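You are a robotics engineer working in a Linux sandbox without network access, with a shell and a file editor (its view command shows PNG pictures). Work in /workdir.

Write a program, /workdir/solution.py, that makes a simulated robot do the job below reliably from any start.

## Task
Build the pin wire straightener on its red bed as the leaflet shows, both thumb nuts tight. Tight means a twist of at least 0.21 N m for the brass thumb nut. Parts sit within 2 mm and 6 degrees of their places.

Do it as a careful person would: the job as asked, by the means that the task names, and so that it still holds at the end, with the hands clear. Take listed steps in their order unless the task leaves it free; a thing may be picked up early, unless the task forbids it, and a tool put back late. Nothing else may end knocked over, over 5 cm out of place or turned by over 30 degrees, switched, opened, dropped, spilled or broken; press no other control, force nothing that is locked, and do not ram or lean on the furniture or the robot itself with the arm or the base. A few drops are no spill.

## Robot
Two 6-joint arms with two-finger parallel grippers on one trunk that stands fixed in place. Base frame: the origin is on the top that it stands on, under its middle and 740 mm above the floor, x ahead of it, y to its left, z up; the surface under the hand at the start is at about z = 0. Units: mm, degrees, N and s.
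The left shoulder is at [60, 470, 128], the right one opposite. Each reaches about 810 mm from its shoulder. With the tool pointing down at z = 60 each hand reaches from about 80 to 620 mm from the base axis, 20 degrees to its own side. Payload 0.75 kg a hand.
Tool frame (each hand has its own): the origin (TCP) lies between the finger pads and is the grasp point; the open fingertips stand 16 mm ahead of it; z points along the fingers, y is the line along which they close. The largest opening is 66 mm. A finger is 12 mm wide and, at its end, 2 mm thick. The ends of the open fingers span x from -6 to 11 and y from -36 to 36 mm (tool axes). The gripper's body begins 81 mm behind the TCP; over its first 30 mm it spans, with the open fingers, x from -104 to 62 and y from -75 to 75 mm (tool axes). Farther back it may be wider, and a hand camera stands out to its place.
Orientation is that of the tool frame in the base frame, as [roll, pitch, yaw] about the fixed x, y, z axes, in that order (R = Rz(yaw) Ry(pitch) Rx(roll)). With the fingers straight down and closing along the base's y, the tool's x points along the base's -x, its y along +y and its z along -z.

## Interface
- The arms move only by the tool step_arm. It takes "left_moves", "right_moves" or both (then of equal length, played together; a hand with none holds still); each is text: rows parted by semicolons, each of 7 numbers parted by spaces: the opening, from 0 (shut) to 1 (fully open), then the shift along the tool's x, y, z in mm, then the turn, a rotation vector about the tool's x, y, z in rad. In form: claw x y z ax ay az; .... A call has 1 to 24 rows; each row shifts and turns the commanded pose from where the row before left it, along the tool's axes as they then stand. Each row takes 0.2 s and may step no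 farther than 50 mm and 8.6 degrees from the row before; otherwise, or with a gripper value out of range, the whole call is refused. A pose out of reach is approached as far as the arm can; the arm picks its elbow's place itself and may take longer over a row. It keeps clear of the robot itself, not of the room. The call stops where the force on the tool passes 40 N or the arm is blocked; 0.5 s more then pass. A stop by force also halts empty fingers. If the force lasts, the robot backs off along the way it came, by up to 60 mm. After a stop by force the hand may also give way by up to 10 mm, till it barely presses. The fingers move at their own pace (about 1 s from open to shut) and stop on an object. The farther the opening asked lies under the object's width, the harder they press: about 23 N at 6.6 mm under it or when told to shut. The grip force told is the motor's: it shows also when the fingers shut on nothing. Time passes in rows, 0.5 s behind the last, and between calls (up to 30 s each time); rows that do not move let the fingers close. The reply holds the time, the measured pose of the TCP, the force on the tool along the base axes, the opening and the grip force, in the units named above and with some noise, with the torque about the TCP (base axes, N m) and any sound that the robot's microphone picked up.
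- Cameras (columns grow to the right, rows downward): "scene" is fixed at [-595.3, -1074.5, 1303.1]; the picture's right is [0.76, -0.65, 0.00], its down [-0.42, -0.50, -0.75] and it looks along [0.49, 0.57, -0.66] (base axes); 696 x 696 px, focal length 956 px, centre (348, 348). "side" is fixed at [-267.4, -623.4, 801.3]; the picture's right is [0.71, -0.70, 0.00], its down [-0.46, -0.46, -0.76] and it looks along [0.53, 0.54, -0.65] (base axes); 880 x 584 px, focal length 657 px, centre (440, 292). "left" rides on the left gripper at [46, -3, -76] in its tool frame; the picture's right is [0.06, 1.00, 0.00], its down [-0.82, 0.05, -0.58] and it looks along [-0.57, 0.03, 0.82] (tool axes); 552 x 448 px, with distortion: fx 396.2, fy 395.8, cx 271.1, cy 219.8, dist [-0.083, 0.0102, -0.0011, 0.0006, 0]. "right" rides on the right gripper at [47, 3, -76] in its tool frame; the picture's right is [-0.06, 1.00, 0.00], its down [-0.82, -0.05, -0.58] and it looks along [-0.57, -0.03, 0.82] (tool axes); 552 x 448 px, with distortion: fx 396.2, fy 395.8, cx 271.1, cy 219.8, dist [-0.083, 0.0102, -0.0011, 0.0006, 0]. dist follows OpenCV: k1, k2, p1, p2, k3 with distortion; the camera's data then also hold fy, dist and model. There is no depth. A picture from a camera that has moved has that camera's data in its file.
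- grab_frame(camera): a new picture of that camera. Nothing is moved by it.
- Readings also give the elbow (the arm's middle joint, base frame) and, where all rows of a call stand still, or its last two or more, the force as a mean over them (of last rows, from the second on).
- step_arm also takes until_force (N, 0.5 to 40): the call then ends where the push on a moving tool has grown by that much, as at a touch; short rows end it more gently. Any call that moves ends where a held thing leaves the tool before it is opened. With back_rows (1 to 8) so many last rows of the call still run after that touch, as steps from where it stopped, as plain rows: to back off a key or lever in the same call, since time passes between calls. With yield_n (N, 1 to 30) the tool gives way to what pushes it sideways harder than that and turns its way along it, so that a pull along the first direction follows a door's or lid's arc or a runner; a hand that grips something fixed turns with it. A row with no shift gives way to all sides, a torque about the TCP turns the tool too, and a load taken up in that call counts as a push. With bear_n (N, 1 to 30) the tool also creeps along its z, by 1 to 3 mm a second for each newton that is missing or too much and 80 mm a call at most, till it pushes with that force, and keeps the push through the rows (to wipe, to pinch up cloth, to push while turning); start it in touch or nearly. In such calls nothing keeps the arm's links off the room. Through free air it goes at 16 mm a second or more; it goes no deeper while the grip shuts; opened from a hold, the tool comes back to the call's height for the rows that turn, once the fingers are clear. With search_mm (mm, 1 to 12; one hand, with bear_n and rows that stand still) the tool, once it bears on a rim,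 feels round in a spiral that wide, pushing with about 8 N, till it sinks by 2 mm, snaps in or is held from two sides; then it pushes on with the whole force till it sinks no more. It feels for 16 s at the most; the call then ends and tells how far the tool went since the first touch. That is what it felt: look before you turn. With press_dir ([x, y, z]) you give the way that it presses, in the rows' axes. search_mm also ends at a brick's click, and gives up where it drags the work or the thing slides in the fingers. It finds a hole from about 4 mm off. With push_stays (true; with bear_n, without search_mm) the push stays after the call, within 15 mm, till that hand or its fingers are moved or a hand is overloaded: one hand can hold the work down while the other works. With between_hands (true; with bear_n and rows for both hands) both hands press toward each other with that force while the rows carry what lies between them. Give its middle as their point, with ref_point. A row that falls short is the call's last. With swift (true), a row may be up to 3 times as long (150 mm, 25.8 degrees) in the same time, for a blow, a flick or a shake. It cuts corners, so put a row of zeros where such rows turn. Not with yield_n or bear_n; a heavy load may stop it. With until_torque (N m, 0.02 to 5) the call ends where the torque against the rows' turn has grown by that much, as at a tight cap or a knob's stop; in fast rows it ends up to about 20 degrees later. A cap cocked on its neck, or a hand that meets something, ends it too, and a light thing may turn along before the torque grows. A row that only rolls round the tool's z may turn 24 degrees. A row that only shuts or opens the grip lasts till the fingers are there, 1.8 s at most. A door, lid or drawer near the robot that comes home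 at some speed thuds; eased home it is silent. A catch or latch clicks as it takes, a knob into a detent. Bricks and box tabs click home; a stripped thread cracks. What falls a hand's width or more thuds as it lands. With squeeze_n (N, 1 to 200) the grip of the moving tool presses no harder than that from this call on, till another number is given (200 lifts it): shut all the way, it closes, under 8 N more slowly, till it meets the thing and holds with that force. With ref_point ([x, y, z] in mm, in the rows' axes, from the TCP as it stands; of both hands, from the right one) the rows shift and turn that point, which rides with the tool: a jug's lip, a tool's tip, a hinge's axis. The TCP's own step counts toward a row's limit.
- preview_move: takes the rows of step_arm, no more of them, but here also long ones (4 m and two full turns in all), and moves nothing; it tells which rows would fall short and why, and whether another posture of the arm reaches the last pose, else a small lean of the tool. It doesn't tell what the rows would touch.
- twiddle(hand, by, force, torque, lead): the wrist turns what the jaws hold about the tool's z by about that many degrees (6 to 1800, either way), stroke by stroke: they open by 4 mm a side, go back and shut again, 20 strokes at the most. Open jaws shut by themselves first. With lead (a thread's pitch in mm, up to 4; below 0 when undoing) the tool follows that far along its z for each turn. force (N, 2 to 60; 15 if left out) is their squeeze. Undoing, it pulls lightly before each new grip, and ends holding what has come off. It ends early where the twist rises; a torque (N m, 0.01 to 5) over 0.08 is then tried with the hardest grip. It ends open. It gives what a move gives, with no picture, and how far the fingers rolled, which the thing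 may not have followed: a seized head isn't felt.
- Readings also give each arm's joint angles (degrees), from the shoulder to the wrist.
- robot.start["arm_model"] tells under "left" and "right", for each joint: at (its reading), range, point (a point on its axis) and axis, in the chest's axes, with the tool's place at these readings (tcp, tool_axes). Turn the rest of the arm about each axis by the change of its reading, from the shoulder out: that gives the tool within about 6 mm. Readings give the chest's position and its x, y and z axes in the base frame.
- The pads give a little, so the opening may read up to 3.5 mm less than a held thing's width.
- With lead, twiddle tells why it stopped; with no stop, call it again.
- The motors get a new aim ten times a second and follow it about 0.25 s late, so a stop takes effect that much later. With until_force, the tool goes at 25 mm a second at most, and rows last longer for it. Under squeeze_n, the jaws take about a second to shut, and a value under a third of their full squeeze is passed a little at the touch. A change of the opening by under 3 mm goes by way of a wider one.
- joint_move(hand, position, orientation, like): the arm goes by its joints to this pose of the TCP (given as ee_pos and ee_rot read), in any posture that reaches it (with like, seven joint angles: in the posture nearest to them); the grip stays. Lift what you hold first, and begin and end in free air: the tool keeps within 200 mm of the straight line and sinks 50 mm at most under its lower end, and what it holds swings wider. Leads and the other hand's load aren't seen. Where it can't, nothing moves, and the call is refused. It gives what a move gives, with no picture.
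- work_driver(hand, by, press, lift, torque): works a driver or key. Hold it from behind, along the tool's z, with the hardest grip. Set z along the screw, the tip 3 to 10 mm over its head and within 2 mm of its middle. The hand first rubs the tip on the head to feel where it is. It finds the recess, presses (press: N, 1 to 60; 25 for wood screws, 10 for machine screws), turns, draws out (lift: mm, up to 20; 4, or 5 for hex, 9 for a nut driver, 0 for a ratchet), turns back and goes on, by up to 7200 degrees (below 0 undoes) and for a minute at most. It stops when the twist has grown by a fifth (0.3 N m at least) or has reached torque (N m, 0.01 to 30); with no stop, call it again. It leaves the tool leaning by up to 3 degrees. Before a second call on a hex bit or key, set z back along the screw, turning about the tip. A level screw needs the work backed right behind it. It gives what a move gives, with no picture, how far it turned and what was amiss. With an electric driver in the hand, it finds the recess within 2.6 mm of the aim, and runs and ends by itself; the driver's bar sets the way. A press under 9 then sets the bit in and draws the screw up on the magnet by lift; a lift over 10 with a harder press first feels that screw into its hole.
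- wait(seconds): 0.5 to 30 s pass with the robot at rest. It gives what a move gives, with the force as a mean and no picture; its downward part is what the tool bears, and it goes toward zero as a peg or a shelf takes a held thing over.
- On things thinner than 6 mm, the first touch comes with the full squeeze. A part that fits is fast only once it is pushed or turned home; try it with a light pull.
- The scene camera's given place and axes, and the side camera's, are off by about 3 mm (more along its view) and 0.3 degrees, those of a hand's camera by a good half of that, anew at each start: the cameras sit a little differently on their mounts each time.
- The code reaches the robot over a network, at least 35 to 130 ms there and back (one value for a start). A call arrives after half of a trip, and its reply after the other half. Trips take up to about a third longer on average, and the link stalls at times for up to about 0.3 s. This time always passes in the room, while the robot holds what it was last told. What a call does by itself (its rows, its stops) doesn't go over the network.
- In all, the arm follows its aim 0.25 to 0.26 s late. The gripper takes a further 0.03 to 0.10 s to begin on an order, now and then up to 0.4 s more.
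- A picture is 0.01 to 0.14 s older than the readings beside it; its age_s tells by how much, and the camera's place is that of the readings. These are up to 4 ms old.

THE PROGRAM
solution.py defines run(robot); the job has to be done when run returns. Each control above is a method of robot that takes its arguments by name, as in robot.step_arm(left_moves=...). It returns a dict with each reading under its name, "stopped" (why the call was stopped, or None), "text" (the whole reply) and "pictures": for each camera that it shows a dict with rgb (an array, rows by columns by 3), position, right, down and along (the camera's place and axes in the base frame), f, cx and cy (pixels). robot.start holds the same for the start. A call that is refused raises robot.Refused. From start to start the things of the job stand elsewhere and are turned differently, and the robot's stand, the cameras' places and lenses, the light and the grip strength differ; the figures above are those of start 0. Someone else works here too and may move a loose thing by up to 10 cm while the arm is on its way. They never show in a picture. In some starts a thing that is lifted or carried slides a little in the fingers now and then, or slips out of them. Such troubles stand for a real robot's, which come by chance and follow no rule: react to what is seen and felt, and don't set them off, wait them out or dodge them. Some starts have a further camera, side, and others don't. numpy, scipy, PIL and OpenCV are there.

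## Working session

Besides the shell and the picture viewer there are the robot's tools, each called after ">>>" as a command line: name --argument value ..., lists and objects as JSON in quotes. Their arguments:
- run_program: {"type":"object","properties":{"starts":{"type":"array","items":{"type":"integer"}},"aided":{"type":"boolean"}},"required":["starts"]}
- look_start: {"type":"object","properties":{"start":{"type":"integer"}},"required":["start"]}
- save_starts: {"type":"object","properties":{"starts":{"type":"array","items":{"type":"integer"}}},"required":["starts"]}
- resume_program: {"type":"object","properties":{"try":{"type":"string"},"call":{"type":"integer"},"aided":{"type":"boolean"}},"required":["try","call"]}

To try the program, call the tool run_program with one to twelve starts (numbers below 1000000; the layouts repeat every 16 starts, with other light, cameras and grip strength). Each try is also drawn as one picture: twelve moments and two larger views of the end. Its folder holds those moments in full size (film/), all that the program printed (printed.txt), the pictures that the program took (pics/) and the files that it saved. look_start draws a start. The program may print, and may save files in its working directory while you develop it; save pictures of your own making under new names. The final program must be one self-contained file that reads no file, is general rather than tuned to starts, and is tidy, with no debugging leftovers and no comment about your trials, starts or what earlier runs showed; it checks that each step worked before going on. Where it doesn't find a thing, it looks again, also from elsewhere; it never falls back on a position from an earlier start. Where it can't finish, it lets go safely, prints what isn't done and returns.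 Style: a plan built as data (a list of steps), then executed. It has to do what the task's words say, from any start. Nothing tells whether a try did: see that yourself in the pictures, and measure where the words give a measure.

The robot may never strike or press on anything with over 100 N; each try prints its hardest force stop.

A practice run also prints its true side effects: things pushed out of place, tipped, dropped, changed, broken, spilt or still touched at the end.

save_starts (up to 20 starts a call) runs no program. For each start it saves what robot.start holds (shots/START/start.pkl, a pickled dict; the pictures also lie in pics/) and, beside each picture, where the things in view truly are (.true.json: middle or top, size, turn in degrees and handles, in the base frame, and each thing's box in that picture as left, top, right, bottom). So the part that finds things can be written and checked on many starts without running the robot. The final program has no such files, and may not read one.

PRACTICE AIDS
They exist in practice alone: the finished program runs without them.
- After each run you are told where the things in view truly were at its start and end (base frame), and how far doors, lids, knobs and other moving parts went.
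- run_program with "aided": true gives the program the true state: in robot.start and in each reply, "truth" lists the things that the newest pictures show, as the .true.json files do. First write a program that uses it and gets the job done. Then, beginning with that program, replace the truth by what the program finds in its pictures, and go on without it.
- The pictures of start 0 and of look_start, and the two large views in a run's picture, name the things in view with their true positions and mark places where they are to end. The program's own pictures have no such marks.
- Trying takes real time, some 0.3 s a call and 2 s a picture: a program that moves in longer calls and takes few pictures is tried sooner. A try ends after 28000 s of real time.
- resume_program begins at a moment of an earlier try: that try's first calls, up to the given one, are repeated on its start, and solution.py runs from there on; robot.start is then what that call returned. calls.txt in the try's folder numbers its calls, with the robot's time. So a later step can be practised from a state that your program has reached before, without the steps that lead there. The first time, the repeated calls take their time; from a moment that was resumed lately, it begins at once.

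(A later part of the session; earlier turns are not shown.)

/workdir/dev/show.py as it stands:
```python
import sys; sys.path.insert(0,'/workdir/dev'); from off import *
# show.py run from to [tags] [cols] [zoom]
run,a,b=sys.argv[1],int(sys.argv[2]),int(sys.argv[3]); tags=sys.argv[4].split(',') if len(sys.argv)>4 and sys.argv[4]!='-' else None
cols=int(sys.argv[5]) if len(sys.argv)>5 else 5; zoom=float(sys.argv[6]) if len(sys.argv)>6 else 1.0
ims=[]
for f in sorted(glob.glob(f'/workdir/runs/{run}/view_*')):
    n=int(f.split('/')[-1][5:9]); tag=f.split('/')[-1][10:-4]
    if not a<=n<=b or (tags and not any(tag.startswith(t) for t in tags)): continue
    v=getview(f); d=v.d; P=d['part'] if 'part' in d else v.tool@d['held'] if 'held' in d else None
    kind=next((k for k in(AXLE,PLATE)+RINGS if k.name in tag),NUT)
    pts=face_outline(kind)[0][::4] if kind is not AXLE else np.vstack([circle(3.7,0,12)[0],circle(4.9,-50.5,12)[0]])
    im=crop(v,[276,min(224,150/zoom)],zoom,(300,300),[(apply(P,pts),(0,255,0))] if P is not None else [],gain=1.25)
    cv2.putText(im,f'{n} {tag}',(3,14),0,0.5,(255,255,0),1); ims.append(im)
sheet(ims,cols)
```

>>> run_program --starts '[32,33,34,35,36,37,38,39,40,41,42,45]' --aided true

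```text
start 32: the program ran to its end; ended at 318 s after 186 calls; force stops 0; side effects: none; picture: runs/014_start32/film.png
truly, at the start (base frame, mm): roller axle middle [330.0, 374.0, 34.0], turned -90.0 degrees; brass spacer middle [195.0, 315.0, 5.0], turned -106.0 degrees; grooved roller middle [185.0, -158.0, 9.0], turned -65.0 degrees; roller axle middle [330.0, 332.0, 34.0], turned -90.0 degrees; brass spacer middle [183.0, 76.0, 5.0], turned -138.0 degrees; grooved roller middle [421.0, -298.0, 9.0], turned 11.0 degrees; roller axle middle [330.0, 290.0, 34.0], turned -90.0 degrees; brass spacer middle [80.0, 233.0, 5.0], turned -74.0 degrees; grooved roller middle [98.0, -321.0, 9.0], turned 170.0 degrees; roller axle middle [330.0, 248.0, 34.0], turned -90.0 degrees; brass spacer middle [271.0, 338.0, 5.0], turned 104.0 degrees; grooved roller middle [218.0, -348.0, 9.0], turned -75.0 degrees; roller axle middle [330.0, 206.0, 34.0], turned -90.0 degrees; brass spacer middle [345.0, 60.0, 5.0], turned -140.0 degrees; grooved roller middle [110.0, -16.0, 9.0], turned 1.0 degrees; black bridge plate middle [350.0, -280.0, 21.0], turned -90.0 degrees
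truly, at the end (base frame, mm): roller axle middle [330.0, 374.0, 34.0], turned -90.0 degrees; brass spacer middle [195.0, 315.0, 5.0], turned -106.0 degrees; grooved roller middle [185.0, -158.0, 9.0], turned -65.0 degrees; roller axle middle [330.0, 332.0, 34.0], turned -90.0 degrees; brass spacer middle [183.0, 76.0, 5.0], turned -138.0 degrees; grooved roller middle [421.0, -298.0, 9.0], turned 11.0 degrees; roller axle middle [330.0, 290.0, 34.0], turned -90.0 degrees; brass spacer middle [80.0, 233.0, 5.0], turned -74.0 degrees; grooved roller middle [98.0, -321.0, 9.0], turned 170.0 degrees; roller axle middle [330.0, 248.0, 34.0], turned -90.0 degrees; brass spacer middle [271.0, 338.0, 5.0], turned 104.0 degrees; grooved roller middle [218.0, -348.0, 9.0], turned -75.0 degrees; roller axle middle [298.0, -46.0, 32.0], turned 91.0 degrees; brass spacer middle [345.0, 60.0, 5.0], turned -140.0 degrees; grooved roller middle [110.0, -16.0, 9.0], turned 1.0 degrees; black bridge plate middle [350.0, -280.0, 21.0], turned -90.0 degrees
crash 1

start 33: the program ran to its end; ended at 1295 s after 1023 calls; force stops 0; side effects: none; picture: runs/014_start33/film.png
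truly, at the start (base frame, mm): roller axle middle [330.0, 324.0, 34.0], turned -90.0 degrees; brass spacer middle [271.0, 144.0, 5.0], turned -109.0 degrees; grooved roller middle [101.0, -238.0, 9.0], turned 156.0 degrees; roller axle middle [330.0, 282.0, 34.0], turned -90.0 degrees; brass spacer middle [422.0, 221.0, 5.0], turned -99.0 degrees; grooved roller middle [378.0, -128.0, 9.0], turned -108.0 degrees; roller axle middle [330.0, 240.0, 34.0], turned -90.0 degrees; brass spacer middle [521.0, 268.0, 5.0], turned 171.0 degrees; grooved roller middle [156.0, -25.0, 9.0], turned -124.0 degrees; roller axle middle [330.0, 198.0, 34.0], turned -90.0 degrees; brass spacer middle [192.0, 63.0, 5.0], turned 156.0 degrees; grooved roller middle [207.0, -452.0, 9.0], turned 40.0 degrees; roller axle middle [330.0, 156.0, 34.0], turned -90.0 degrees; brass spacer middle [217.0, 170.0, 5.0], turned -12.0 degrees; grooved roller middle [163.0, -156.0, 9.0], turned 146.0 degrees; black bridge plate middle [350.0, -330.0, 21.0], turned -90.0 degrees
truly, at the end (base frame, mm): roller axle middle [298.0, 16.0, 32.0], turned -125.0 degrees; brass spacer middle [263.0, -68.0, 25.0], turned -153.0 degrees; grooved roller middle [298.0, -95.0, 38.0], turned 171.0 degrees; roller axle middle [263.0, -12.0, 32.0], turned -134.0 degrees; brass spacer middle [262.0, -12.0, 25.0], turned -39.0 degrees; grooved roller middle [298.0, -40.0, 38.0], turned 178.0 degrees; roller axle middle [298.0, -40.0, 32.0], turned -140.0 degrees; brass spacer middle [297.0, 16.0, 25.0], turned 120.0 degrees; grooved roller middle [262.0, -67.0, 38.0], turned 169.0 degrees; roller axle middle [262.0, -68.0, 32.0], turned -146.0 degrees; brass spacer middle [298.0, -96.0, 25.0], turned 140.0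 degrees; grooved roller middle [297.0, 16.0, 38.0], turned -107.0 degrees; roller axle middle [298.0, -96.0, 32.0], turned -148.0 degrees; brass spacer middle [298.0, -40.0, 25.0], turned -19.0 degrees; grooved roller middle [262.0, -11.0, 38.0], turned 65.0 degrees; black bridge plate middle [281.0, -39.0, 51.0], turned -90.0 degrees

start 34: the program ran to its end; ended at 1227 s after 1033 calls; force stops 0; side effects: none; picture: runs/014_start34/film.png
truly, at the start (base frame, mm): roller axle middle [380.0, 424.0, 34.0], turned -90.0 degrees; brass spacer middle [256.0, 493.0, 5.0], turned -143.0 degrees; grooved roller middle [262.0, 201.0, 9.0], turned -12.0 degrees; roller axle middle [380.0, 382.0, 34.0], turned -90.0 degrees; brass spacer middle [458.0, 102.0, 5.0], turned 75.0 degrees; grooved roller middle [279.0, -152.0, 9.0], turned 108.0 degrees; roller axle middle [380.0, 340.0, 34.0], turned -90.0 degrees; brass spacer middle [251.0, -41.0, 5.0], turned -76.0 degrees; grooved roller middle [241.0, -311.0, 9.0], turned 168.0 degrees; roller axle middle [380.0, 298.0, 34.0], turned -90.0 degrees; brass spacer middle [459.0, 47.0, 5.0], turned -143.0 degrees; grooved roller middle [181.0, -13.0, 9.0], turned 26.0 degrees; roller axle middle [380.0, 256.0, 34.0], turned -90.0 degrees; brass spacer middle [108.0, 204.0, 5.0], turned -74.0 degrees; grooved roller middle [305.0, -219.0, 9.0], turned -86.0 degrees; black bridge plate middle [400.0, -230.0, 21.0], turned -90.0 degrees
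truly, at the end (base frame, mm): roller axle middle [348.0, 117.0, 32.0], turned -127.0 degrees; brass spacer middle [348.0, 116.0, 25.0], turned 156.0 degrees; grooved roller middle [348.0, 60.0, 38.0], turned 33.0 degrees; roller axle middle [313.0, 88.0, 32.0], turned -134.0 degrees; brass spacer middle [348.0, 60.0, 25.0], turned 67.0 degrees; grooved roller middle [313.0, 88.0, 38.0], turned 168.0 degrees; roller axle middle [348.0, 60.0, 32.0], turned -124.0 degrees; brass spacer middle [348.0, 4.0, 25.0], turned -90.0 degrees; grooved roller middle [348.0, 117.0, 38.0], turned -37.0 degrees; roller axle middle [312.0, 32.0, 32.0], turned -112.0 degrees; brass spacer middle [313.0, 32.0, 25.0], turned -151.0 degrees; grooved roller middle [312.0, 32.0, 38.0], turned 116.0 degrees; roller axle middle [348.0, 4.0, 32.0], turned 56.0 degrees; grooved roller middle [348.0, 4.0, 38.0], turned 152.0 degrees; black bridge plate middle [330.0, 61.0, 51.0], turned -90.0 degrees; brass thumb nut middle [330.0, 158.0, 62.0], turned 58.0 degrees

start 35: the program ran to its end; ended at 878 s after 810 calls; force stops 0; side effects: wire axle is still touched; picture: runs/014_start35/film.png
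truly, at the start (base frame, mm): roller axle middle [380.0, 324.0, 34.0], turned -90.0 degrees; brass spacer middle [410.0, -46.0, 5.0], turned 67.0 degrees; grooved roller middle [247.0, -90.0, 9.0], turned 65.0 degrees; roller axle middle [380.0, 282.0, 34.0], turned -90.0 degrees; brass spacer middle [323.0, 200.0, 5.0], turned -126.0 degrees; grooved roller middle [129.0, -172.0, 9.0], turned -170.0 degrees; roller axle middle [380.0, 240.0, 34.0], turned -90.0 degrees; brass spacer middle [238.0, 303.0, 5.0], turned 29.0 degrees; grooved roller middle [421.0, -102.0, 9.0], turned 57.0 degrees; roller axle middle [380.0, 198.0, 34.0], turned -90.0 degrees; brass spacer middle [263.0, 53.0, 5.0], turned -25.0 degrees; grooved roller middle [541.0, -357.0, 9.0], turned -178.0 degrees; roller axle middle [380.0, 156.0, 34.0], turned -90.0 degrees; brass spacer middle [103.0, 225.0, 5.0], turned -165.0 degrees; grooved roller middle [62.0, -295.0, 9.0], turned -96.0 degrees; black bridge plate middle [400.0, -330.0, 21.0], turned -90.0 degrees
truly, at the end (base frame, mm): roller axle middle [284.0, 440.0, 237.0], turned -59.0 degrees; roller axle middle [312.0, -12.0, 32.0], turned 48.0 degrees; brass spacer middle [323.0, 200.0, 5.0], turned -126.0 degrees; grooved roller middle [129.0, -172.0, 9.0], turned -170.0 degrees; roller axle middle [347.0, -40.0, 32.0], turned 44.0 degrees; brass spacer middle [238.0, 303.0, 5.0], turned 29.0 degrees; grooved roller middle [421.0, -102.0, 9.0], turned 57.0 degrees; roller axle middle [313.0, -68.0, 32.0], turned 31.0 degrees; brass spacer middle [263.0, 53.0, 5.0], turned -25.0 degrees; grooved roller middle [541.0, -357.0, 9.0], turned -178.0 degrees; roller axle middle [347.0, -96.0, 32.0], turned 30.0 degrees; brass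 spacer middle [103.0, 225.0, 5.0], turned -165.0 degrees; grooved roller middle [62.0, -295.0, 9.0], turned -96.0 degrees; black bridge plate middle [400.0, -330.0, 21.0], turned -90.0 degrees; brass thumb nut middle [246.0, 215.0, 9.0], turned -25.0 degrees; brass thumb nut middle [197.0, 29.0, 9.0], turned -109.0 degrees
trouble 4 the axle does not go into its place

start 36: the program ran to its end; ended at 2743 s after 2104 calls; force stops 0; side effects: none; picture: runs/014_start36/film.png
truly, at the start (base frame, mm): roller axle middle [380.0, 374.0, 34.0], turned -90.0 degrees; brass spacer middle [262.0, 135.0, 5.0], turned 112.0 degrees; grooved roller middle [336.0, -408.0, 9.0], turned -85.0 degrees; roller axle middle [380.0, 332.0, 34.0], turned -90.0 degrees; brass spacer middle [115.0, 186.0, 5.0], turned -49.0 degrees; grooved roller middle [241.0, -200.0, 9.0], turned -64.0 degrees; roller axle middle [380.0, 290.0, 34.0], turned -90.0 degrees; brass spacer middle [226.0, 221.0, 5.0], turned -137.0 degrees; grooved roller middle [112.0, -78.0, 9.0], turned -153.0 degrees; roller axle middle [380.0, 248.0, 34.0], turned -90.0 degrees; brass spacer middle [337.0, 230.0, 5.0], turned 16.0 degrees; grooved roller middle [249.0, 25.0, 9.0], turned 130.0 degrees; roller axle middle [380.0, 206.0, 34.0], turned -90.0 degrees; brass spacer middle [306.0, 291.0, 5.0], turned -134.0 degrees; grooved roller middle [314.0, -173.0, 9.0], turned 2.0 degrees; black bridge plate middle [400.0, -280.0, 21.0], turned -90.0 degrees
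truly, at the end (base frame, mm): roller axle middle [347.0, 66.0, 32.0], turned -128.0 degrees; brass spacer middle [485.0, -49.0, 9.0], turned -8.0 degrees; grooved roller middle [349.0, -48.0, 37.0], turned 94.0 degrees; roller axle middle [313.0, 38.0, 32.0], turned -126.0 degrees; brass spacer middle [313.0, 38.0, 25.0], turned -27.0 degrees; grooved roller middle [312.0, -18.0, 38.0], turned -81.0 degrees; roller axle middle [347.0, 10.0, 32.0], turned -124.0 degrees; grooved roller middle [313.0, 38.0, 38.0], turned -119.0 degrees; roller axle middle [312.0, -18.0, 32.0], turned 60.0 degrees; brass spacer middle [312.0, -18.0, 25.0], turned -45.0 degrees; grooved roller middle [347.0, 10.0, 38.0], turned 170.0 degrees; roller axle middle [398.0, -64.0, 8.0], turned 105.0 degrees; brass spacer middle [347.0, 66.0, 25.0], turned -156.0 degrees; grooved roller middle [316.0, -58.0, 29.0], turned -29.0 degrees; black bridge plate middle [326.0, 10.0, 63.0], turned -93.0 degrees; brass thumb nut middle [170.0, -43.0, 9.0], turned -3.0 degrees
trouble 13 no roller is to be seen
trouble 14 no roller is to be seen
trouble 15 no bridge plate is to be seen

start 37: the program ran to its end; ended at 600 s after 564 calls; force stops 0; side effects: wire axle is still touched; picture: runs/014_start37/film.png
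truly, at the start (base frame, mm): roller axle middle [380.0, 474.0, 34.0], turned -90.0 degrees; brass spacer middle [416.0, 345.0, 5.0], turned -18.0 degrees; grooved roller middle [174.0, 153.0, 9.0], turned -57.0 degrees; roller axle middle [380.0, 432.0, 34.0], turned -90.0 degrees; brass spacer middle [398.0, 258.0, 5.0], turned 130.0 degrees; grooved roller middle [179.0, -105.0, 9.0], turned -38.0 degrees; roller axle middle [380.0, 390.0, 34.0], turned -90.0 degrees; brass spacer middle [58.0, 187.0, 5.0], turned 1.0 degrees; grooved roller middle [171.0, -292.0, 9.0], turned 103.0 degrees; roller axle middle [380.0, 348.0, 34.0], turned -90.0 degrees; brass spacer middle [236.0, 323.0, 5.0], turned -61.0 degrees; grooved roller middle [186.0, -186.0, 9.0], turned 91.0 degrees; roller axle middle [380.0, 306.0, 34.0], turned -90.0 degrees; brass spacer middle [453.0, 82.0, 5.0], turned 49.0 degrees; grooved roller middle [295.0, -162.0, 9.0], turned -48.0 degrees; black bridge plate middle [400.0, -180.0, 21.0], turned -90.0 degrees
truly, at the end (base frame, mm): roller axle middle [380.0, 474.0, 34.0], turned -90.0 degrees; brass spacer middle [416.0, 345.0, 5.0], turned -18.0 degrees; grooved roller middle [174.0, 153.0, 9.0], turned -57.0 degrees; roller axle middle [380.0, 432.0, 34.0], turned -90.0 degrees; brass spacer middle [398.0, 258.0, 5.0], turned 130.0 degrees; grooved roller middle [179.0, -105.0, 9.0], turned -38.0 degrees; roller axle middle [380.0, 390.0, 34.0], turned -90.0 degrees; brass spacer middle [58.0, 187.0, 5.0], turned 1.0 degrees; grooved roller middle [171.0, -292.0, 9.0], turned 103.0 degrees; roller axle middle [380.0, 348.0, 34.0], turned -90.0 degrees; brass spacer middle [236.0, 323.0, 5.0], turned -61.0 degrees; grooved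 roller middle [186.0, -186.0, 9.0], turned 91.0 degrees; roller axle middle [299.0, 439.0, 231.0], turned -80.0 degrees; brass spacer middle [453.0, 82.0, 5.0], turned 49.0 degrees; grooved roller middle [295.0, -162.0, 9.0], turned -48.0 degrees; black bridge plate middle [400.0, -180.0, 21.0], turned -90.0 degrees
trouble 0 the axle does not go into its place

start 38: the program ran to its end; ended at 307 s after 158 calls; force stops 0; side effects: none; picture: runs/014_start38/film.png
truly, at the start (base frame, mm): roller axle middle [330.0, 324.0, 34.0], turned -90.0 degrees; brass spacer middle [361.0, 302.0, 5.0], turned -179.0 degrees; grooved roller middle [158.0, -83.0, 9.0], turned 54.0 degrees; roller axle middle [330.0, 282.0, 34.0], turned -90.0 degrees; brass spacer middle [195.0, 104.0, 5.0], turned 128.0 degrees; grooved roller middle [150.0, -159.0, 9.0], turned 35.0 degrees; roller axle middle [330.0, 240.0, 34.0], turned -90.0 degrees; brass spacer middle [205.0, 289.0, 5.0], turned 120.0 degrees; grooved roller middle [57.0, -267.0, 9.0], turned -173.0 degrees; roller axle middle [330.0, 198.0, 34.0], turned -90.0 degrees; brass spacer middle [58.0, 96.0, 5.0], turned -151.0 degrees; grooved roller middle [496.0, -258.0, 9.0], turned -175.0 degrees; roller axle middle [330.0, 156.0, 34.0], turned -90.0 degrees; brass spacer middle [376.0, 128.0, 5.0], turned -60.0 degrees; grooved roller middle [180.0, -268.0, 9.0], turned -152.0 degrees; black bridge plate middle [350.0, -330.0, 21.0], turned -90.0 degrees
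truly, at the end (base frame, mm): roller axle middle [330.0, 324.0, 34.0], turned -90.0 degrees; brass spacer middle [361.0, 302.0, 5.0], turned -179.0 degrees; grooved roller middle [158.0, -83.0, 9.0], turned 54.0 degrees; roller axle middle [330.0, 282.0, 34.0], turned -90.0 degrees; brass spacer middle [195.0, 104.0, 5.0], turned 128.0 degrees; grooved roller middle [150.0, -159.0, 9.0], turned 35.0 degrees; roller axle middle [330.0, 240.0, 34.0], turned -90.0 degrees; brass spacer middle [205.0, 289.0, 5.0], turned 120.0 degrees; grooved roller middle [57.0, -267.0, 9.0], turned -173.0 degrees; roller axle middle [330.0, 198.0, 34.0], turned -90.0 degrees; brass spacer middle [58.0, 96.0, 5.0], turned -151.0 degrees; grooved roller middle [496.0, -258.0, 9.0], turned -175.0 degrees; roller axle middle [330.0, 156.0, 34.0], turned -90.0 degrees; brass spacer middle [376.0, 128.0, 5.0], turned -60.0 degrees; grooved roller middle [180.0, -268.0, 9.0], turned -152.0 degrees; black bridge plate middle [350.0, -330.0, 21.0], turned -90.0 degrees
crash 0

start 39: the program ran to its end; ended at 203 s after 110 calls; force stops 0; side effects: none; picture: runs/014_start39/film.png
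truly, at the start (base frame, mm): roller axle middle [330.0, 324.0, 34.0], turned -90.0 degrees; brass spacer middle [398.0, 63.0, 5.0], turned -50.0 degrees; grooved roller middle [412.0, -36.0, 9.0], turned -88.0 degrees; roller axle middle [330.0, 282.0, 34.0], turned -90.0 degrees; brass spacer middle [107.0, 208.0, 5.0], turned -130.0 degrees; grooved roller middle [33.0, -98.0, 9.0], turned 163.0 degrees; roller axle middle [330.0, 240.0, 34.0], turned -90.0 degrees; brass spacer middle [171.0, -104.0, 5.0], turned 59.0 degrees; grooved roller middle [235.0, -273.0, 9.0], turned 117.0 degrees; roller axle middle [330.0, 198.0, 34.0], turned -90.0 degrees; brass spacer middle [272.0, 385.0, 5.0], turned -5.0 degrees; grooved roller middle [389.0, -108.0, 9.0], turned -36.0 degrees; roller axle middle [330.0, 156.0, 34.0], turned -90.0 degrees; brass spacer middle [187.0, -156.0, 5.0], turned -29.0 degrees; grooved roller middle [193.0, -402.0, 9.0], turned -137.0 degrees; black bridge plate middle [350.0, -330.0, 21.0], turned -90.0 degrees
truly, at the end (base frame, mm): roller axle middle [330.0, 324.0, 34.0], turned -90.0 degrees; brass spacer middle [398.0, 63.0, 5.0], turned -50.0 degrees; grooved roller middle [412.0, -36.0, 9.0], turned -88.0 degrees; roller axle middle [330.0, 282.0, 34.0], turned -90.0 degrees; brass spacer middle [107.0, 208.0, 5.0], turned -130.0 degrees; grooved roller middle [33.0, -98.0, 9.0], turned 163.0 degrees; roller axle middle [330.0, 240.0, 34.0], turned -90.0 degrees; brass spacer middle [171.0, -104.0, 5.0], turned 59.0 degrees; grooved roller middle [235.0, -273.0, 9.0], turned 117.0 degrees; roller axle middle [330.0, 198.0, 34.0], turned -90.0 degrees; brass spacer middle [272.0, 385.0, 5.0], turned -5.0 degrees; grooved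 roller middle [389.0, -108.0, 9.0], turned -36.0 degrees; roller axle middle [330.0, 156.0, 34.0], turned -90.0 degrees; brass spacer middle [187.0, -156.0, 5.0], turned -29.0 degrees; grooved roller middle [193.0, -402.0, 9.0], turned -137.0 degrees; black bridge plate middle [350.0, -330.0, 21.0], turned -90.0 degrees
crash 0

start 40: the program ran to its end; ended at 253 s after 134 calls; force stops 0; side effects: none; picture: runs/014_start40/film.png
truly, at the start (base frame, mm): roller axle middle [330.0, 324.0, 34.0], turned -90.0 degrees; brass spacer middle [221.0, 92.0, 5.0], turned 177.0 degrees; grooved roller middle [83.0, -337.0, 9.0], turned 152.0 degrees; roller axle middle [330.0, 282.0, 34.0], turned -90.0 degrees; brass spacer middle [205.0, 52.0, 5.0], turned 16.0 degrees; grooved roller middle [190.0, -50.0, 9.0], turned -134.0 degrees; roller axle middle [330.0, 240.0, 34.0], turned -90.0 degrees; brass spacer middle [225.0, 136.0, 5.0], turned -127.0 degrees; grooved roller middle [270.0, -199.0, 9.0], turned -88.0 degrees; roller axle middle [330.0, 198.0, 34.0], turned -90.0 degrees; brass spacer middle [90.0, -117.0, 5.0], turned 168.0 degrees; grooved roller middle [172.0, -371.0, 9.0], turned 86.0 degrees; roller axle middle [330.0, 156.0, 34.0], turned -90.0 degrees; brass spacer middle [144.0, 5.0, 5.0], turned -29.0 degrees; grooved roller middle [359.0, -161.0, 9.0], turned -68.0 degrees; black bridge plate middle [350.0, -330.0, 21.0], turned -90.0 degrees
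truly, at the end (base frame, mm): roller axle middle [330.0, 324.0, 34.0], turned -90.0 degrees; brass spacer middle [221.0, 92.0, 5.0], turned 177.0 degrees; grooved roller middle [83.0, -337.0, 9.0], turned 152.0 degrees; roller axle middle [330.0, 282.0, 34.0], turned -90.0 degrees; brass spacer middle [205.0, 52.0, 5.0], turned 16.0 degrees; grooved roller middle [190.0, -50.0, 9.0], turned -134.0 degrees; roller axle middle [330.0, 240.0, 34.0], turned -90.0 degrees; brass spacer middle [225.0, 136.0, 5.0], turned -127.0 degrees; grooved roller middle [270.0, -199.0, 9.0], turned -88.0 degrees; roller axle middle [330.0, 198.0, 34.0], turned -90.0 degrees; brass spacer middle [90.0, -117.0, 5.0], turned 168.0 degrees; grooved roller middle [172.0, -371.0, 9.0], turned 86.0 degrees; roller axle middle [330.0, 156.0, 34.0], turned -90.0 degrees; brass spacer middle [144.0, 5.0, 5.0], turned -29.0 degrees; grooved roller middle [359.0, -161.0, 9.0], turned -68.0 degrees; black bridge plate middle [350.0, -330.0, 21.0], turned -90.0 degrees
crash 0

start 41: the program ran to its end; ended at 194 s after 105 calls; force stops 0; side effects: none; picture: runs/014_start41/film.png
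truly, at the start (base frame, mm): roller axle middle [380.0, 374.0, 34.0], turned -90.0 degrees; brass spacer middle [412.0, -33.0, 5.0], turned -149.0 degrees; grooved roller middle [206.0, -248.0, 9.0], turned 68.0 degrees; roller axle middle [380.0, 332.0, 34.0], turned -90.0 degrees; brass spacer middle [199.0, 289.0, 5.0], turned -108.0 degrees; grooved roller middle [239.0, -433.0, 9.0], turned 133.0 degrees; roller axle middle [380.0, 290.0, 34.0], turned -90.0 degrees; brass spacer middle [415.0, 66.0, 5.0], turned -134.0 degrees; grooved roller middle [196.0, -162.0, 9.0], turned -74.0 degrees; roller axle middle [380.0, 248.0, 34.0], turned -90.0 degrees; brass spacer middle [247.0, 310.0, 5.0], turned -43.0 degrees; grooved roller middle [288.0, -151.0, 9.0], turned -151.0 degrees; roller axle middle [380.0, 206.0, 34.0], turned -90.0 degrees; brass spacer middle [162.0, 43.0, 5.0], turned -118.0 degrees; grooved roller middle [264.0, 21.0, 9.0], turned -54.0 degrees; black bridge plate middle [400.0, -280.0, 21.0], turned -90.0 degrees
truly, at the end (base frame, mm): roller axle middle [380.0, 374.0, 34.0], turned -90.0 degrees; brass spacer middle [412.0, -33.0, 5.0], turned -149.0 degrees; grooved roller middle [206.0, -248.0, 9.0], turned 68.0 degrees; roller axle middle [380.0, 332.0, 34.0], turned -90.0 degrees; brass spacer middle [199.0, 289.0, 5.0], turned -108.0 degrees; grooved roller middle [239.0, -433.0, 9.0], turned 133.0 degrees; roller axle middle [380.0, 290.0, 34.0], turned -90.0 degrees; brass spacer middle [415.0, 66.0, 5.0], turned -134.0 degrees; grooved roller middle [196.0, -162.0, 9.0], turned -74.0 degrees; roller axle middle [380.0, 248.0, 34.0], turned -90.0 degrees; brass spacer middle [247.0, 310.0, 5.0], turned -43.0 degrees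; grooved roller middle [288.0, -151.0, 9.0], turned -151.0 degrees; roller axle middle [380.0, 206.0, 34.0], turned -90.0 degrees; brass spacer middle [162.0, 43.0, 5.0], turned -118.0 degrees; grooved roller middle [264.0, 21.0, 9.0], turned -54.0 degrees; black bridge plate middle [400.0, -280.0, 21.0], turned -90.0 degrees
crash 0

start 42: the program ran to its end; ended at 1267 s after 1073 calls; force stops 0; side effects: none; picture: runs/014_start42/film.png
truly, at the start (base frame, mm): roller axle middle [380.0, 324.0, 34.0], turned -90.0 degrees; brass spacer middle [354.0, 110.0, 5.0], turned -43.0 degrees; grooved roller middle [153.0, 4.0, 9.0], turned -82.0 degrees; roller axle middle [380.0, 282.0, 34.0], turned -90.0 degrees; brass spacer middle [277.0, 202.0, 5.0], turned 49.0 degrees; grooved roller middle [179.0, -98.0, 9.0], turned 101.0 degrees; roller axle middle [380.0, 240.0, 34.0], turned -90.0 degrees; brass spacer middle [418.0, 159.0, 5.0], turned -81.0 degrees; grooved roller middle [229.0, -295.0, 9.0], turned -12.0 degrees; roller axle middle [380.0, 198.0, 34.0], turned -90.0 degrees; brass spacer middle [262.0, -135.0, 5.0], turned -66.0 degrees; grooved roller middle [324.0, -278.0, 9.0], turned 89.0 degrees; roller axle middle [380.0, 156.0, 34.0], turned -90.0 degrees; brass spacer middle [201.0, 179.0, 5.0], turned -77.0 degrees; grooved roller middle [485.0, -306.0, 9.0], turned 84.0 degrees; black bridge plate middle [400.0, -330.0, 21.0], turned -90.0 degrees
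truly, at the end (base frame, mm): roller axle middle [348.0, 16.0, 32.0], turned -123.0 degrees; brass spacer middle [313.0, -68.0, 25.0], turned -14.0 degrees; grooved roller middle [313.0, -68.0, 38.0], turned -150.0 degrees; roller axle middle [312.0, -12.0, 32.0], turned -140.0 degrees; brass spacer middle [313.0, -12.0, 25.0], turned 42.0 degrees; grooved roller middle [348.0, -40.0, 38.0], turned 33.0 degrees; roller axle middle [348.0, -40.0, 32.0], turned 55.0 degrees; brass spacer middle [348.0, -40.0, 25.0], turned 46.0 degrees; grooved roller middle [347.0, -96.0, 38.0], turned 47.0 degrees; roller axle middle [313.0, -68.0, 32.0], turned 43.0 degrees; brass spacer middle [348.0, -96.0, 25.0], turned -7.0 degrees; grooved roller middle [312.0, -13.0, 38.0], turned 46.0 degrees; roller axle middle [347.0, -96.0, 32.0], turned 37.0 degrees; brass spacer middle [348.0, 16.0, 25.0], turned -84.0 degrees; grooved roller middle [348.0, 16.0, 38.0], turned 132.0 degrees; black bridge plate middle [331.0, -40.0, 51.0], turned -90.0 degrees

start 45: the program ran to its end; ended at 1094 s after 940 calls; force stops 0; side effects: none; picture: runs/014_start45/film.png
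truly, at the start (base frame, mm): roller axle middle [380.0, 574.0, 34.0], turned -90.0 degrees; brass spacer middle [553.0, 441.0, 5.0], turned -59.0 degrees; grooved roller middle [208.0, -190.0, 9.0], turned 19.0 degrees; roller axle middle [380.0, 532.0, 34.0], turned -90.0 degrees; brass spacer middle [280.0, 434.0, 5.0], turned 30.0 degrees; grooved roller middle [326.0, -39.0, 9.0], turned 105.0 degrees; roller axle middle [380.0, 490.0, 34.0], turned -90.0 degrees; brass spacer middle [267.0, 312.0, 5.0], turned -112.0 degrees; grooved roller middle [297.0, -134.0, 9.0], turned -37.0 degrees; roller axle middle [380.0, 448.0, 34.0], turned -90.0 degrees; brass spacer middle [252.0, 494.0, 5.0], turned -41.0 degrees; grooved roller middle [250.0, 109.0, 9.0], turned -22.0 degrees; roller axle middle [380.0, 406.0, 34.0], turned -90.0 degrees; brass spacer middle [445.0, 387.0, 5.0], turned 32.0 degrees; grooved roller middle [45.0, 158.0, 9.0], turned 158.0 degrees; black bridge plate middle [400.0, -80.0, 21.0], turned -90.0 degrees
truly, at the end (base frame, mm): roller axle middle [348.0, 266.0, 32.0], turned -160.0 degrees; brass spacer middle [348.0, 266.0, 25.0], turned -179.0 degrees; grooved roller middle [348.0, 266.0, 38.0], turned -77.0 degrees; roller axle middle [312.0, 238.0, 32.0], turned -149.0 degrees; brass spacer middle [347.0, 210.0, 25.0], turned -6.0 degrees; grooved roller middle [312.0, 182.0, 38.0], turned 172.0 degrees; roller axle middle [348.0, 210.0, 32.0], turned -142.0 degrees; brass spacer middle [348.0, 154.0, 25.0], turned -178.0 degrees; grooved roller middle [348.0, 154.0, 38.0], turned -142.0 degrees; roller axle middle [312.0, 182.0, 32.0], turned -143.0 degrees; brass spacer middle [313.0, 238.0, 25.0], turned -62.0 degrees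; grooved roller middle [348.0, 210.0, 38.0], turned 1.0 degrees; roller axle middle [348.0, 154.0, 32.0], turned -125.0 degrees; brass spacer middle [312.0, 182.0, 25.0], turned -58.0 degrees; grooved roller middle [313.0, 238.0, 38.0], turned -104.0 degrees; black bridge plate middle [331.0, 209.0, 51.0], turned -90.0 degrees
```

```bash
cd /workdir; for k in 32 38 39 40 41; do tail -4 runs/014_start$k/out.txt | cut -c1-200; done; for k in 33 34 35 36 37 42 45; do echo "== $k"; grep -a "TROUBLE\|STALL\|SOUND\|relay\|tighten" runs/014_start$k/out.txt | cut -c1-170 | head -60 | awk 'NR<=14'; done
```

```text
Refused: row 12 steps farther than a row can; nothing moved

Refused: row 7 steps farther than a row can; nothing moved

Refused: row 10 steps farther than a row can; nothing moved

Refused: row 7 steps farther than a row can; nothing moved

Refused: row 10 steps farther than a row can; nothing moved

== 33
[243 371]   STALL -2.62
[510 665] TROUBLE the spacer is not where it was
[886 1117]    tighten 40.72 [0.1  0.16 0.24 0.28 0.37 0.32 0.33 0.39 0.39 0.38] 28.9
[1015 1283]    tighten 62.21 [0.05 0.2  0.24 0.21 0.32 0.34 0.33 0.37 0.33 0.32 0.14 0.32 0.17 0.22 0.25 0.24 0.28 0.29 0.15 0.36 0.54 0.65] 28.8
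== 34
[167 279] TROUBLE there is no room to take the axle that way
[208 317] TROUBLE there is no room to take the axle that way
[246 352] TROUBLE there is no room to take the axle that way
[285 388] TROUBLE there is no room to take the axle that way
[698 812] TROUBLE the arm was stopped on its way
[701 818] TROUBLE the roller slipped out of the fingers
[767 909]   STALL -0.39
[914 1078]    tighten 64.67 [0.07 0.06 0.04 0.09 0.04 0.1  0.1  0.17 0.22 0.21 0.23 0.28 0.32 0.3  0.34 0.36 0.36 0.41 0.35 0.31 0.27 0.3 ] 24.4
[1025 1217]    tighten 36.17 [0.08 0.14 0.19 0.32 0.28 0.33 0.37 0.34 0.38 0.37 0.39] 24.3
== 35
[306 457] TROUBLE there is no room to take the axle that way
[332 481]   STALL 4.68
[343 489]   STALL 4.85
[353 496]   STALL 4.98
[366 506]   STALL 0.45
[376 514]   STALL 4.82
[391 525]   STALL 4.74
[395 528] TROUBLE the axle does not go into its place
[404 537]   STALL 4.79
[417 547]   STALL 4.83
[427 554]   STALL 4.79
[449 572]   STALL -9.17
[468 588]   STALL -9.54
[481 598]   STALL 4.57
== 36
[162 280]   STALL -1.97
[230 350] TROUBLE there is no room to take the axle that way
[269 385] TROUBLE there is no room to take the axle that way
[310 422] TROUBLE there is no room to take the axle that way
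[555 669] TROUBLE the arm was stopped on its way
[558 671] TROUBLE the roller slipped out of the fingers
[613 740] TROUBLE the arm was stopped on its way
[616 742] TROUBLE the roller slipped out of the fingers
[698 865]   STALL -20.33
[715 878]   STALL -20.33
[732 891]   STALL -20.33
[740 897]   STALL 7.37
[759 910]   STALL -24.43
[778 924]   STALL -20.22
== 37
[153 273]   STALL 8.65
[161 278]   STALL 8.61
[169 284]   STALL 8.76
[182 293]   STALL 8.66
[189 298]   STALL 8.67
[199 305]   STALL 8.53
[203 308] TROUBLE the axle does not go into its place
[210 316]   STALL 8.84
[219 322]   STALL 8.54
[228 328]   STALL 8.64
[241 338]   STALL 6.57
[250 344]   STALL 8.55
[261 352]   STALL 8.41
[264 354] TROUBLE the axle does not go into its place
== 42
[251 384] TROUBLE there is no room to take the axle that way
[289 421] TROUBLE there is no room to take the axle that way
[772 913] TROUBLE the thumb nut slipped out of the fingers
[888 1062]    tighten 66.63 [-0.1   0.08  0.06  0.1   0.14  0.18  0.21  0.24  0.26  0.31  0.33  0.37  0.31  0.34  0.18  0.36  0.46  0.24  0.26  0.26  0.28  0.29] 32.7
[910 1084]    tighten -134.24 [-0.1   0.04  0.1   0.1   0.18  0.19  0.27  0.36  0.4   0.44] 33.2
[950 1125]   STALL -0.04
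[968 1138]   STALL -0.21
[978 1145]   STALL 0.61
[1065 1257]    tighten 31.72 [-0.07  0.09  0.22  0.2   0.27  0.29  0.38  0.4   0.4 ] 33.0
== 45
[118 222] TROUBLE there is no room to take the axle that way
[157 257] TROUBLE there is no room to take the axle that way
[194 291] TROUBLE there is no room to take the axle that way
[236 328] TROUBLE there is no room to take the axle that way
[274 363] TROUBLE there is no room to take the axle that way
[674 779]   STALL -1.59
[717 821] TROUBLE the arm was stopped on its way
[834 961]    tighten 30.63 [-0.07  0.12  0.17  0.23  0.26  0.32  0.38  0.44  0.43] 33.0
[932 1084]    tighten 33.42 [-0.01  0.15  0.23  0.27  0.31  0.39  0.42  0.4 ] 32.9
```

```bash
cd /workdir && for k in 32 38 39 40 41; do grep -a "^  File.*solution\|STEP\|sight" runs/014_start$k/out.txt | tail -10 | sed 's/.*line/line/' | cut -c1-120 | tr '\n' ';'; echo; done; grep -a "STEP\|TROUB\|sight" runs/014_start45/out.txt | head -14 | cut -c1-170; grep -a "stopped\|::" runs/014_start3[46]/out.txt runs/014_start45/out.txt | grep -av "until_torque" | cut -c1-330 | head
```

```text
[181 310] STEP axle at (-17.5, -28) on the bed [327.96 250.53  60.  ] 11.54 ('left', 4, 127, 292);[184 314]   sight axle [327.96 250.53  60.  ] [328.76 249.93  60.  ] 1;line 1621, in run;line 1550, in do;line 1525, in fetch;line 1304, in take;line 478, in move;line 464, in follow;line 436, in send;line 1584, in g;
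[153 294] STEP axle at (17.5, -56) on the bed [330.36 156.12  60.  ] 17.15 ('left', 29, 172, 292);[156 303]   sight axle [330.36 156.12  60.  ] [331.36 156.92  60.  ] 1;line 1621, in run;line 1550, in do;line 1525, in fetch;line 1304, in take;line 478, in move;line 464, in follow;line 436, in send;line 1584, in g;
[105 191] STEP axle at (17.5, -56) on the bed [342.18 153.08  60.  ] 17.45 ('left', 29, 165, 292);[108 199]   sight axle [342.18 153.08  60.  ] [341.98 156.48  60.  ] 1;line 1621, in run;line 1550, in do;line 1525, in fetch;line 1304, in take;line 478, in move;line 464, in follow;line 436, in send;line 1584, in g;
[129 238] STEP axle at (17.5, -56) on the bed [331.05 158.97  60.  ] 17.09 ('left', 29, 172, 292);[132 250]   sight axle [331.05 158.97  60.  ] [345.45 148.97  60.  ] 1;line 1621, in run;line 1550, in do;line 1525, in fetch;line 1304, in take;line 478, in move;line 464, in follow;line 436, in send;line 1584, in g;
[100 181] STEP axle at (17.5, -56) on the bed [378.58 208.39  60.  ] 15.76 ('left', 19, 165, 300);[103 190]   sight axle [378.58 208.39  60.  ] [379.98 208.79  60.  ] 1;line 1621, in run;line 1550, in do;line 1525, in fetch;line 1304, in take;line 478, in move;line 464, in follow;line 436, in send;line 1584, in g;
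[115 215] STEP axle at (17.5, -56) on the bed [373.34 409.33  60.  ] 9.34 ('left', 0, 165, 315)
[118 222]   sight axle [373.34 409.33  60.  ] [372.94 409.73  60.  ] 1
[118 222] TROUBLE there is no room to take the axle that way
[118 222] STEP axle at (17.5, -56) on the bed [372.94 409.73  60.  ] 9.33 ('left', 0, 352, 315)
[121 224]   sight axle [372.94 409.73  60.  ] [372.94 409.93  60.  ] 1
[154 253] STEP axle at (-17.5, -28) on the bed [372.95 451.33  60.  ] 9.32 ('left', 0, 180, 307)
[157 257]   sight axle [372.95 451.33  60.  ] [372.55 451.33  60.  ] 1
[157 257] TROUBLE there is no room to take the axle that way
[157 257] STEP axle at (-17.5, -28) on the bed [372.55 451.33  60.  ] 9.32 ('left', 0, 0, 307)
[160 259]   sight axle [372.55 451.33  60.  ] [372.55 451.73  60.  ] 1
[191 287] STEP axle at (17.5, 0) on the bed [372.57 493.32  60.  ] 9.31 ('left', 0, 187, 315)
[194 291]   sight axle [372.57 493.32  60.  ] [371.97 493.92  60.  ] 1
[194 291] TROUBLE there is no room to take the axle that way
[194 291] STEP axle at (17.5, 0) on the bed [371.97 493.92  60.  ] 9.3 ('left', 0, 7, 315)
runs/014_start34/out.txt:[698 812]     > step_arm {} :: stopped in row 17 (right hand): the held thing left the tool; the commanded pose is now the measured one
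runs/014_start34/out.txt:[698 812] TROUBLE the arm was stopped on its way
runs/014_start36/out.txt:[555 669]     > step_arm {} :: stopped in row 9 (left hand): the held thing left the tool; the commanded pose is now the measured one
runs/014_start36/out.txt:[555 669] TROUBLE the arm was stopped on its way
runs/014_start36/out.txt:[613 740]     > step_arm {} :: stopped in row 10 (right hand): the held thing left the tool; the commanded pose is now the measured one
runs/014_start36/out.txt:[613 740] TROUBLE the arm was stopped on its way
runs/014_start36/out.txt:[1913 2348]     > step_arm {} :: stopped in row 1 (right hand): the held thing left the tool; the commanded pose is now the measured one
runs/014_start36/out.txt:[1914 2349]     > step_arm {} :: stopped in row 1 (right hand): the held thing left the tool; the commanded pose is now the measured one
runs/014_start45/out.txt:[716 819]     > step_arm {} :: stopped in row 3 (left hand): the arm was blocked; the commanded pose is now the measured one
runs/014_start45/out.txt:[717 821]     > step_arm {} :: stopped in row 6 (left hand): the arm was blocked; the commanded pose is now the measured one
```

```bash
cd /workdir && grep -av "centre\|sink" runs/014_start37/out.txt | sed -n '/STEP/,$p' | head -24 | cut -c1-170; python3 dev/show.py 014_start37 100 175 - 5 1.0
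```

```text
[129 246] STEP axle at (17.5, -56) on the bed [373.11 306.42  60.  ] 10.3 ('left', 0, 337, 307)
[129 246]   swing left [375.87 305.23 109.5 ] 0 0.0 25.0
[132 254]   sight axle [373.11 306.42  60.  ] [374.51 306.42  60.  ] 1
[142 263]   grip True 8.6 32.8 [0.55 0.25 1.55]
[145 266]   swing left [343.55  53.54  86.95] 0 -0.1 22.0
[151 271]   foot 0.88 2.7 70
[153 273]   STALL 8.65
[158 276]   foot 0.86 0.1 67
[161 278]   STALL 8.61
[168 283]   foot 0.85 -0.0 71
[169 284]   STALL 8.76
[180 292]   foot 0.79 -0.0 69
[182 293]   STALL 8.66
[188 297]   foot 0.81 -0.1 67
[189 298]   STALL 8.67
[197 303]   foot 0.83 0.5 69
[199 305]   STALL 8.53
[203 308] TROUBLE the axle does not go into its place
[203 308]   swing left [338.63  51.    86.96] 0 0.0 15.8
[209 315]   foot 0.78 -0.0 70
[210 316]   STALL 8.84
[218 321]   foot 0.69 -0.0 70
[219 322]   STALL 8.54
[227 327]   foot 0.75 -0.0 69
```

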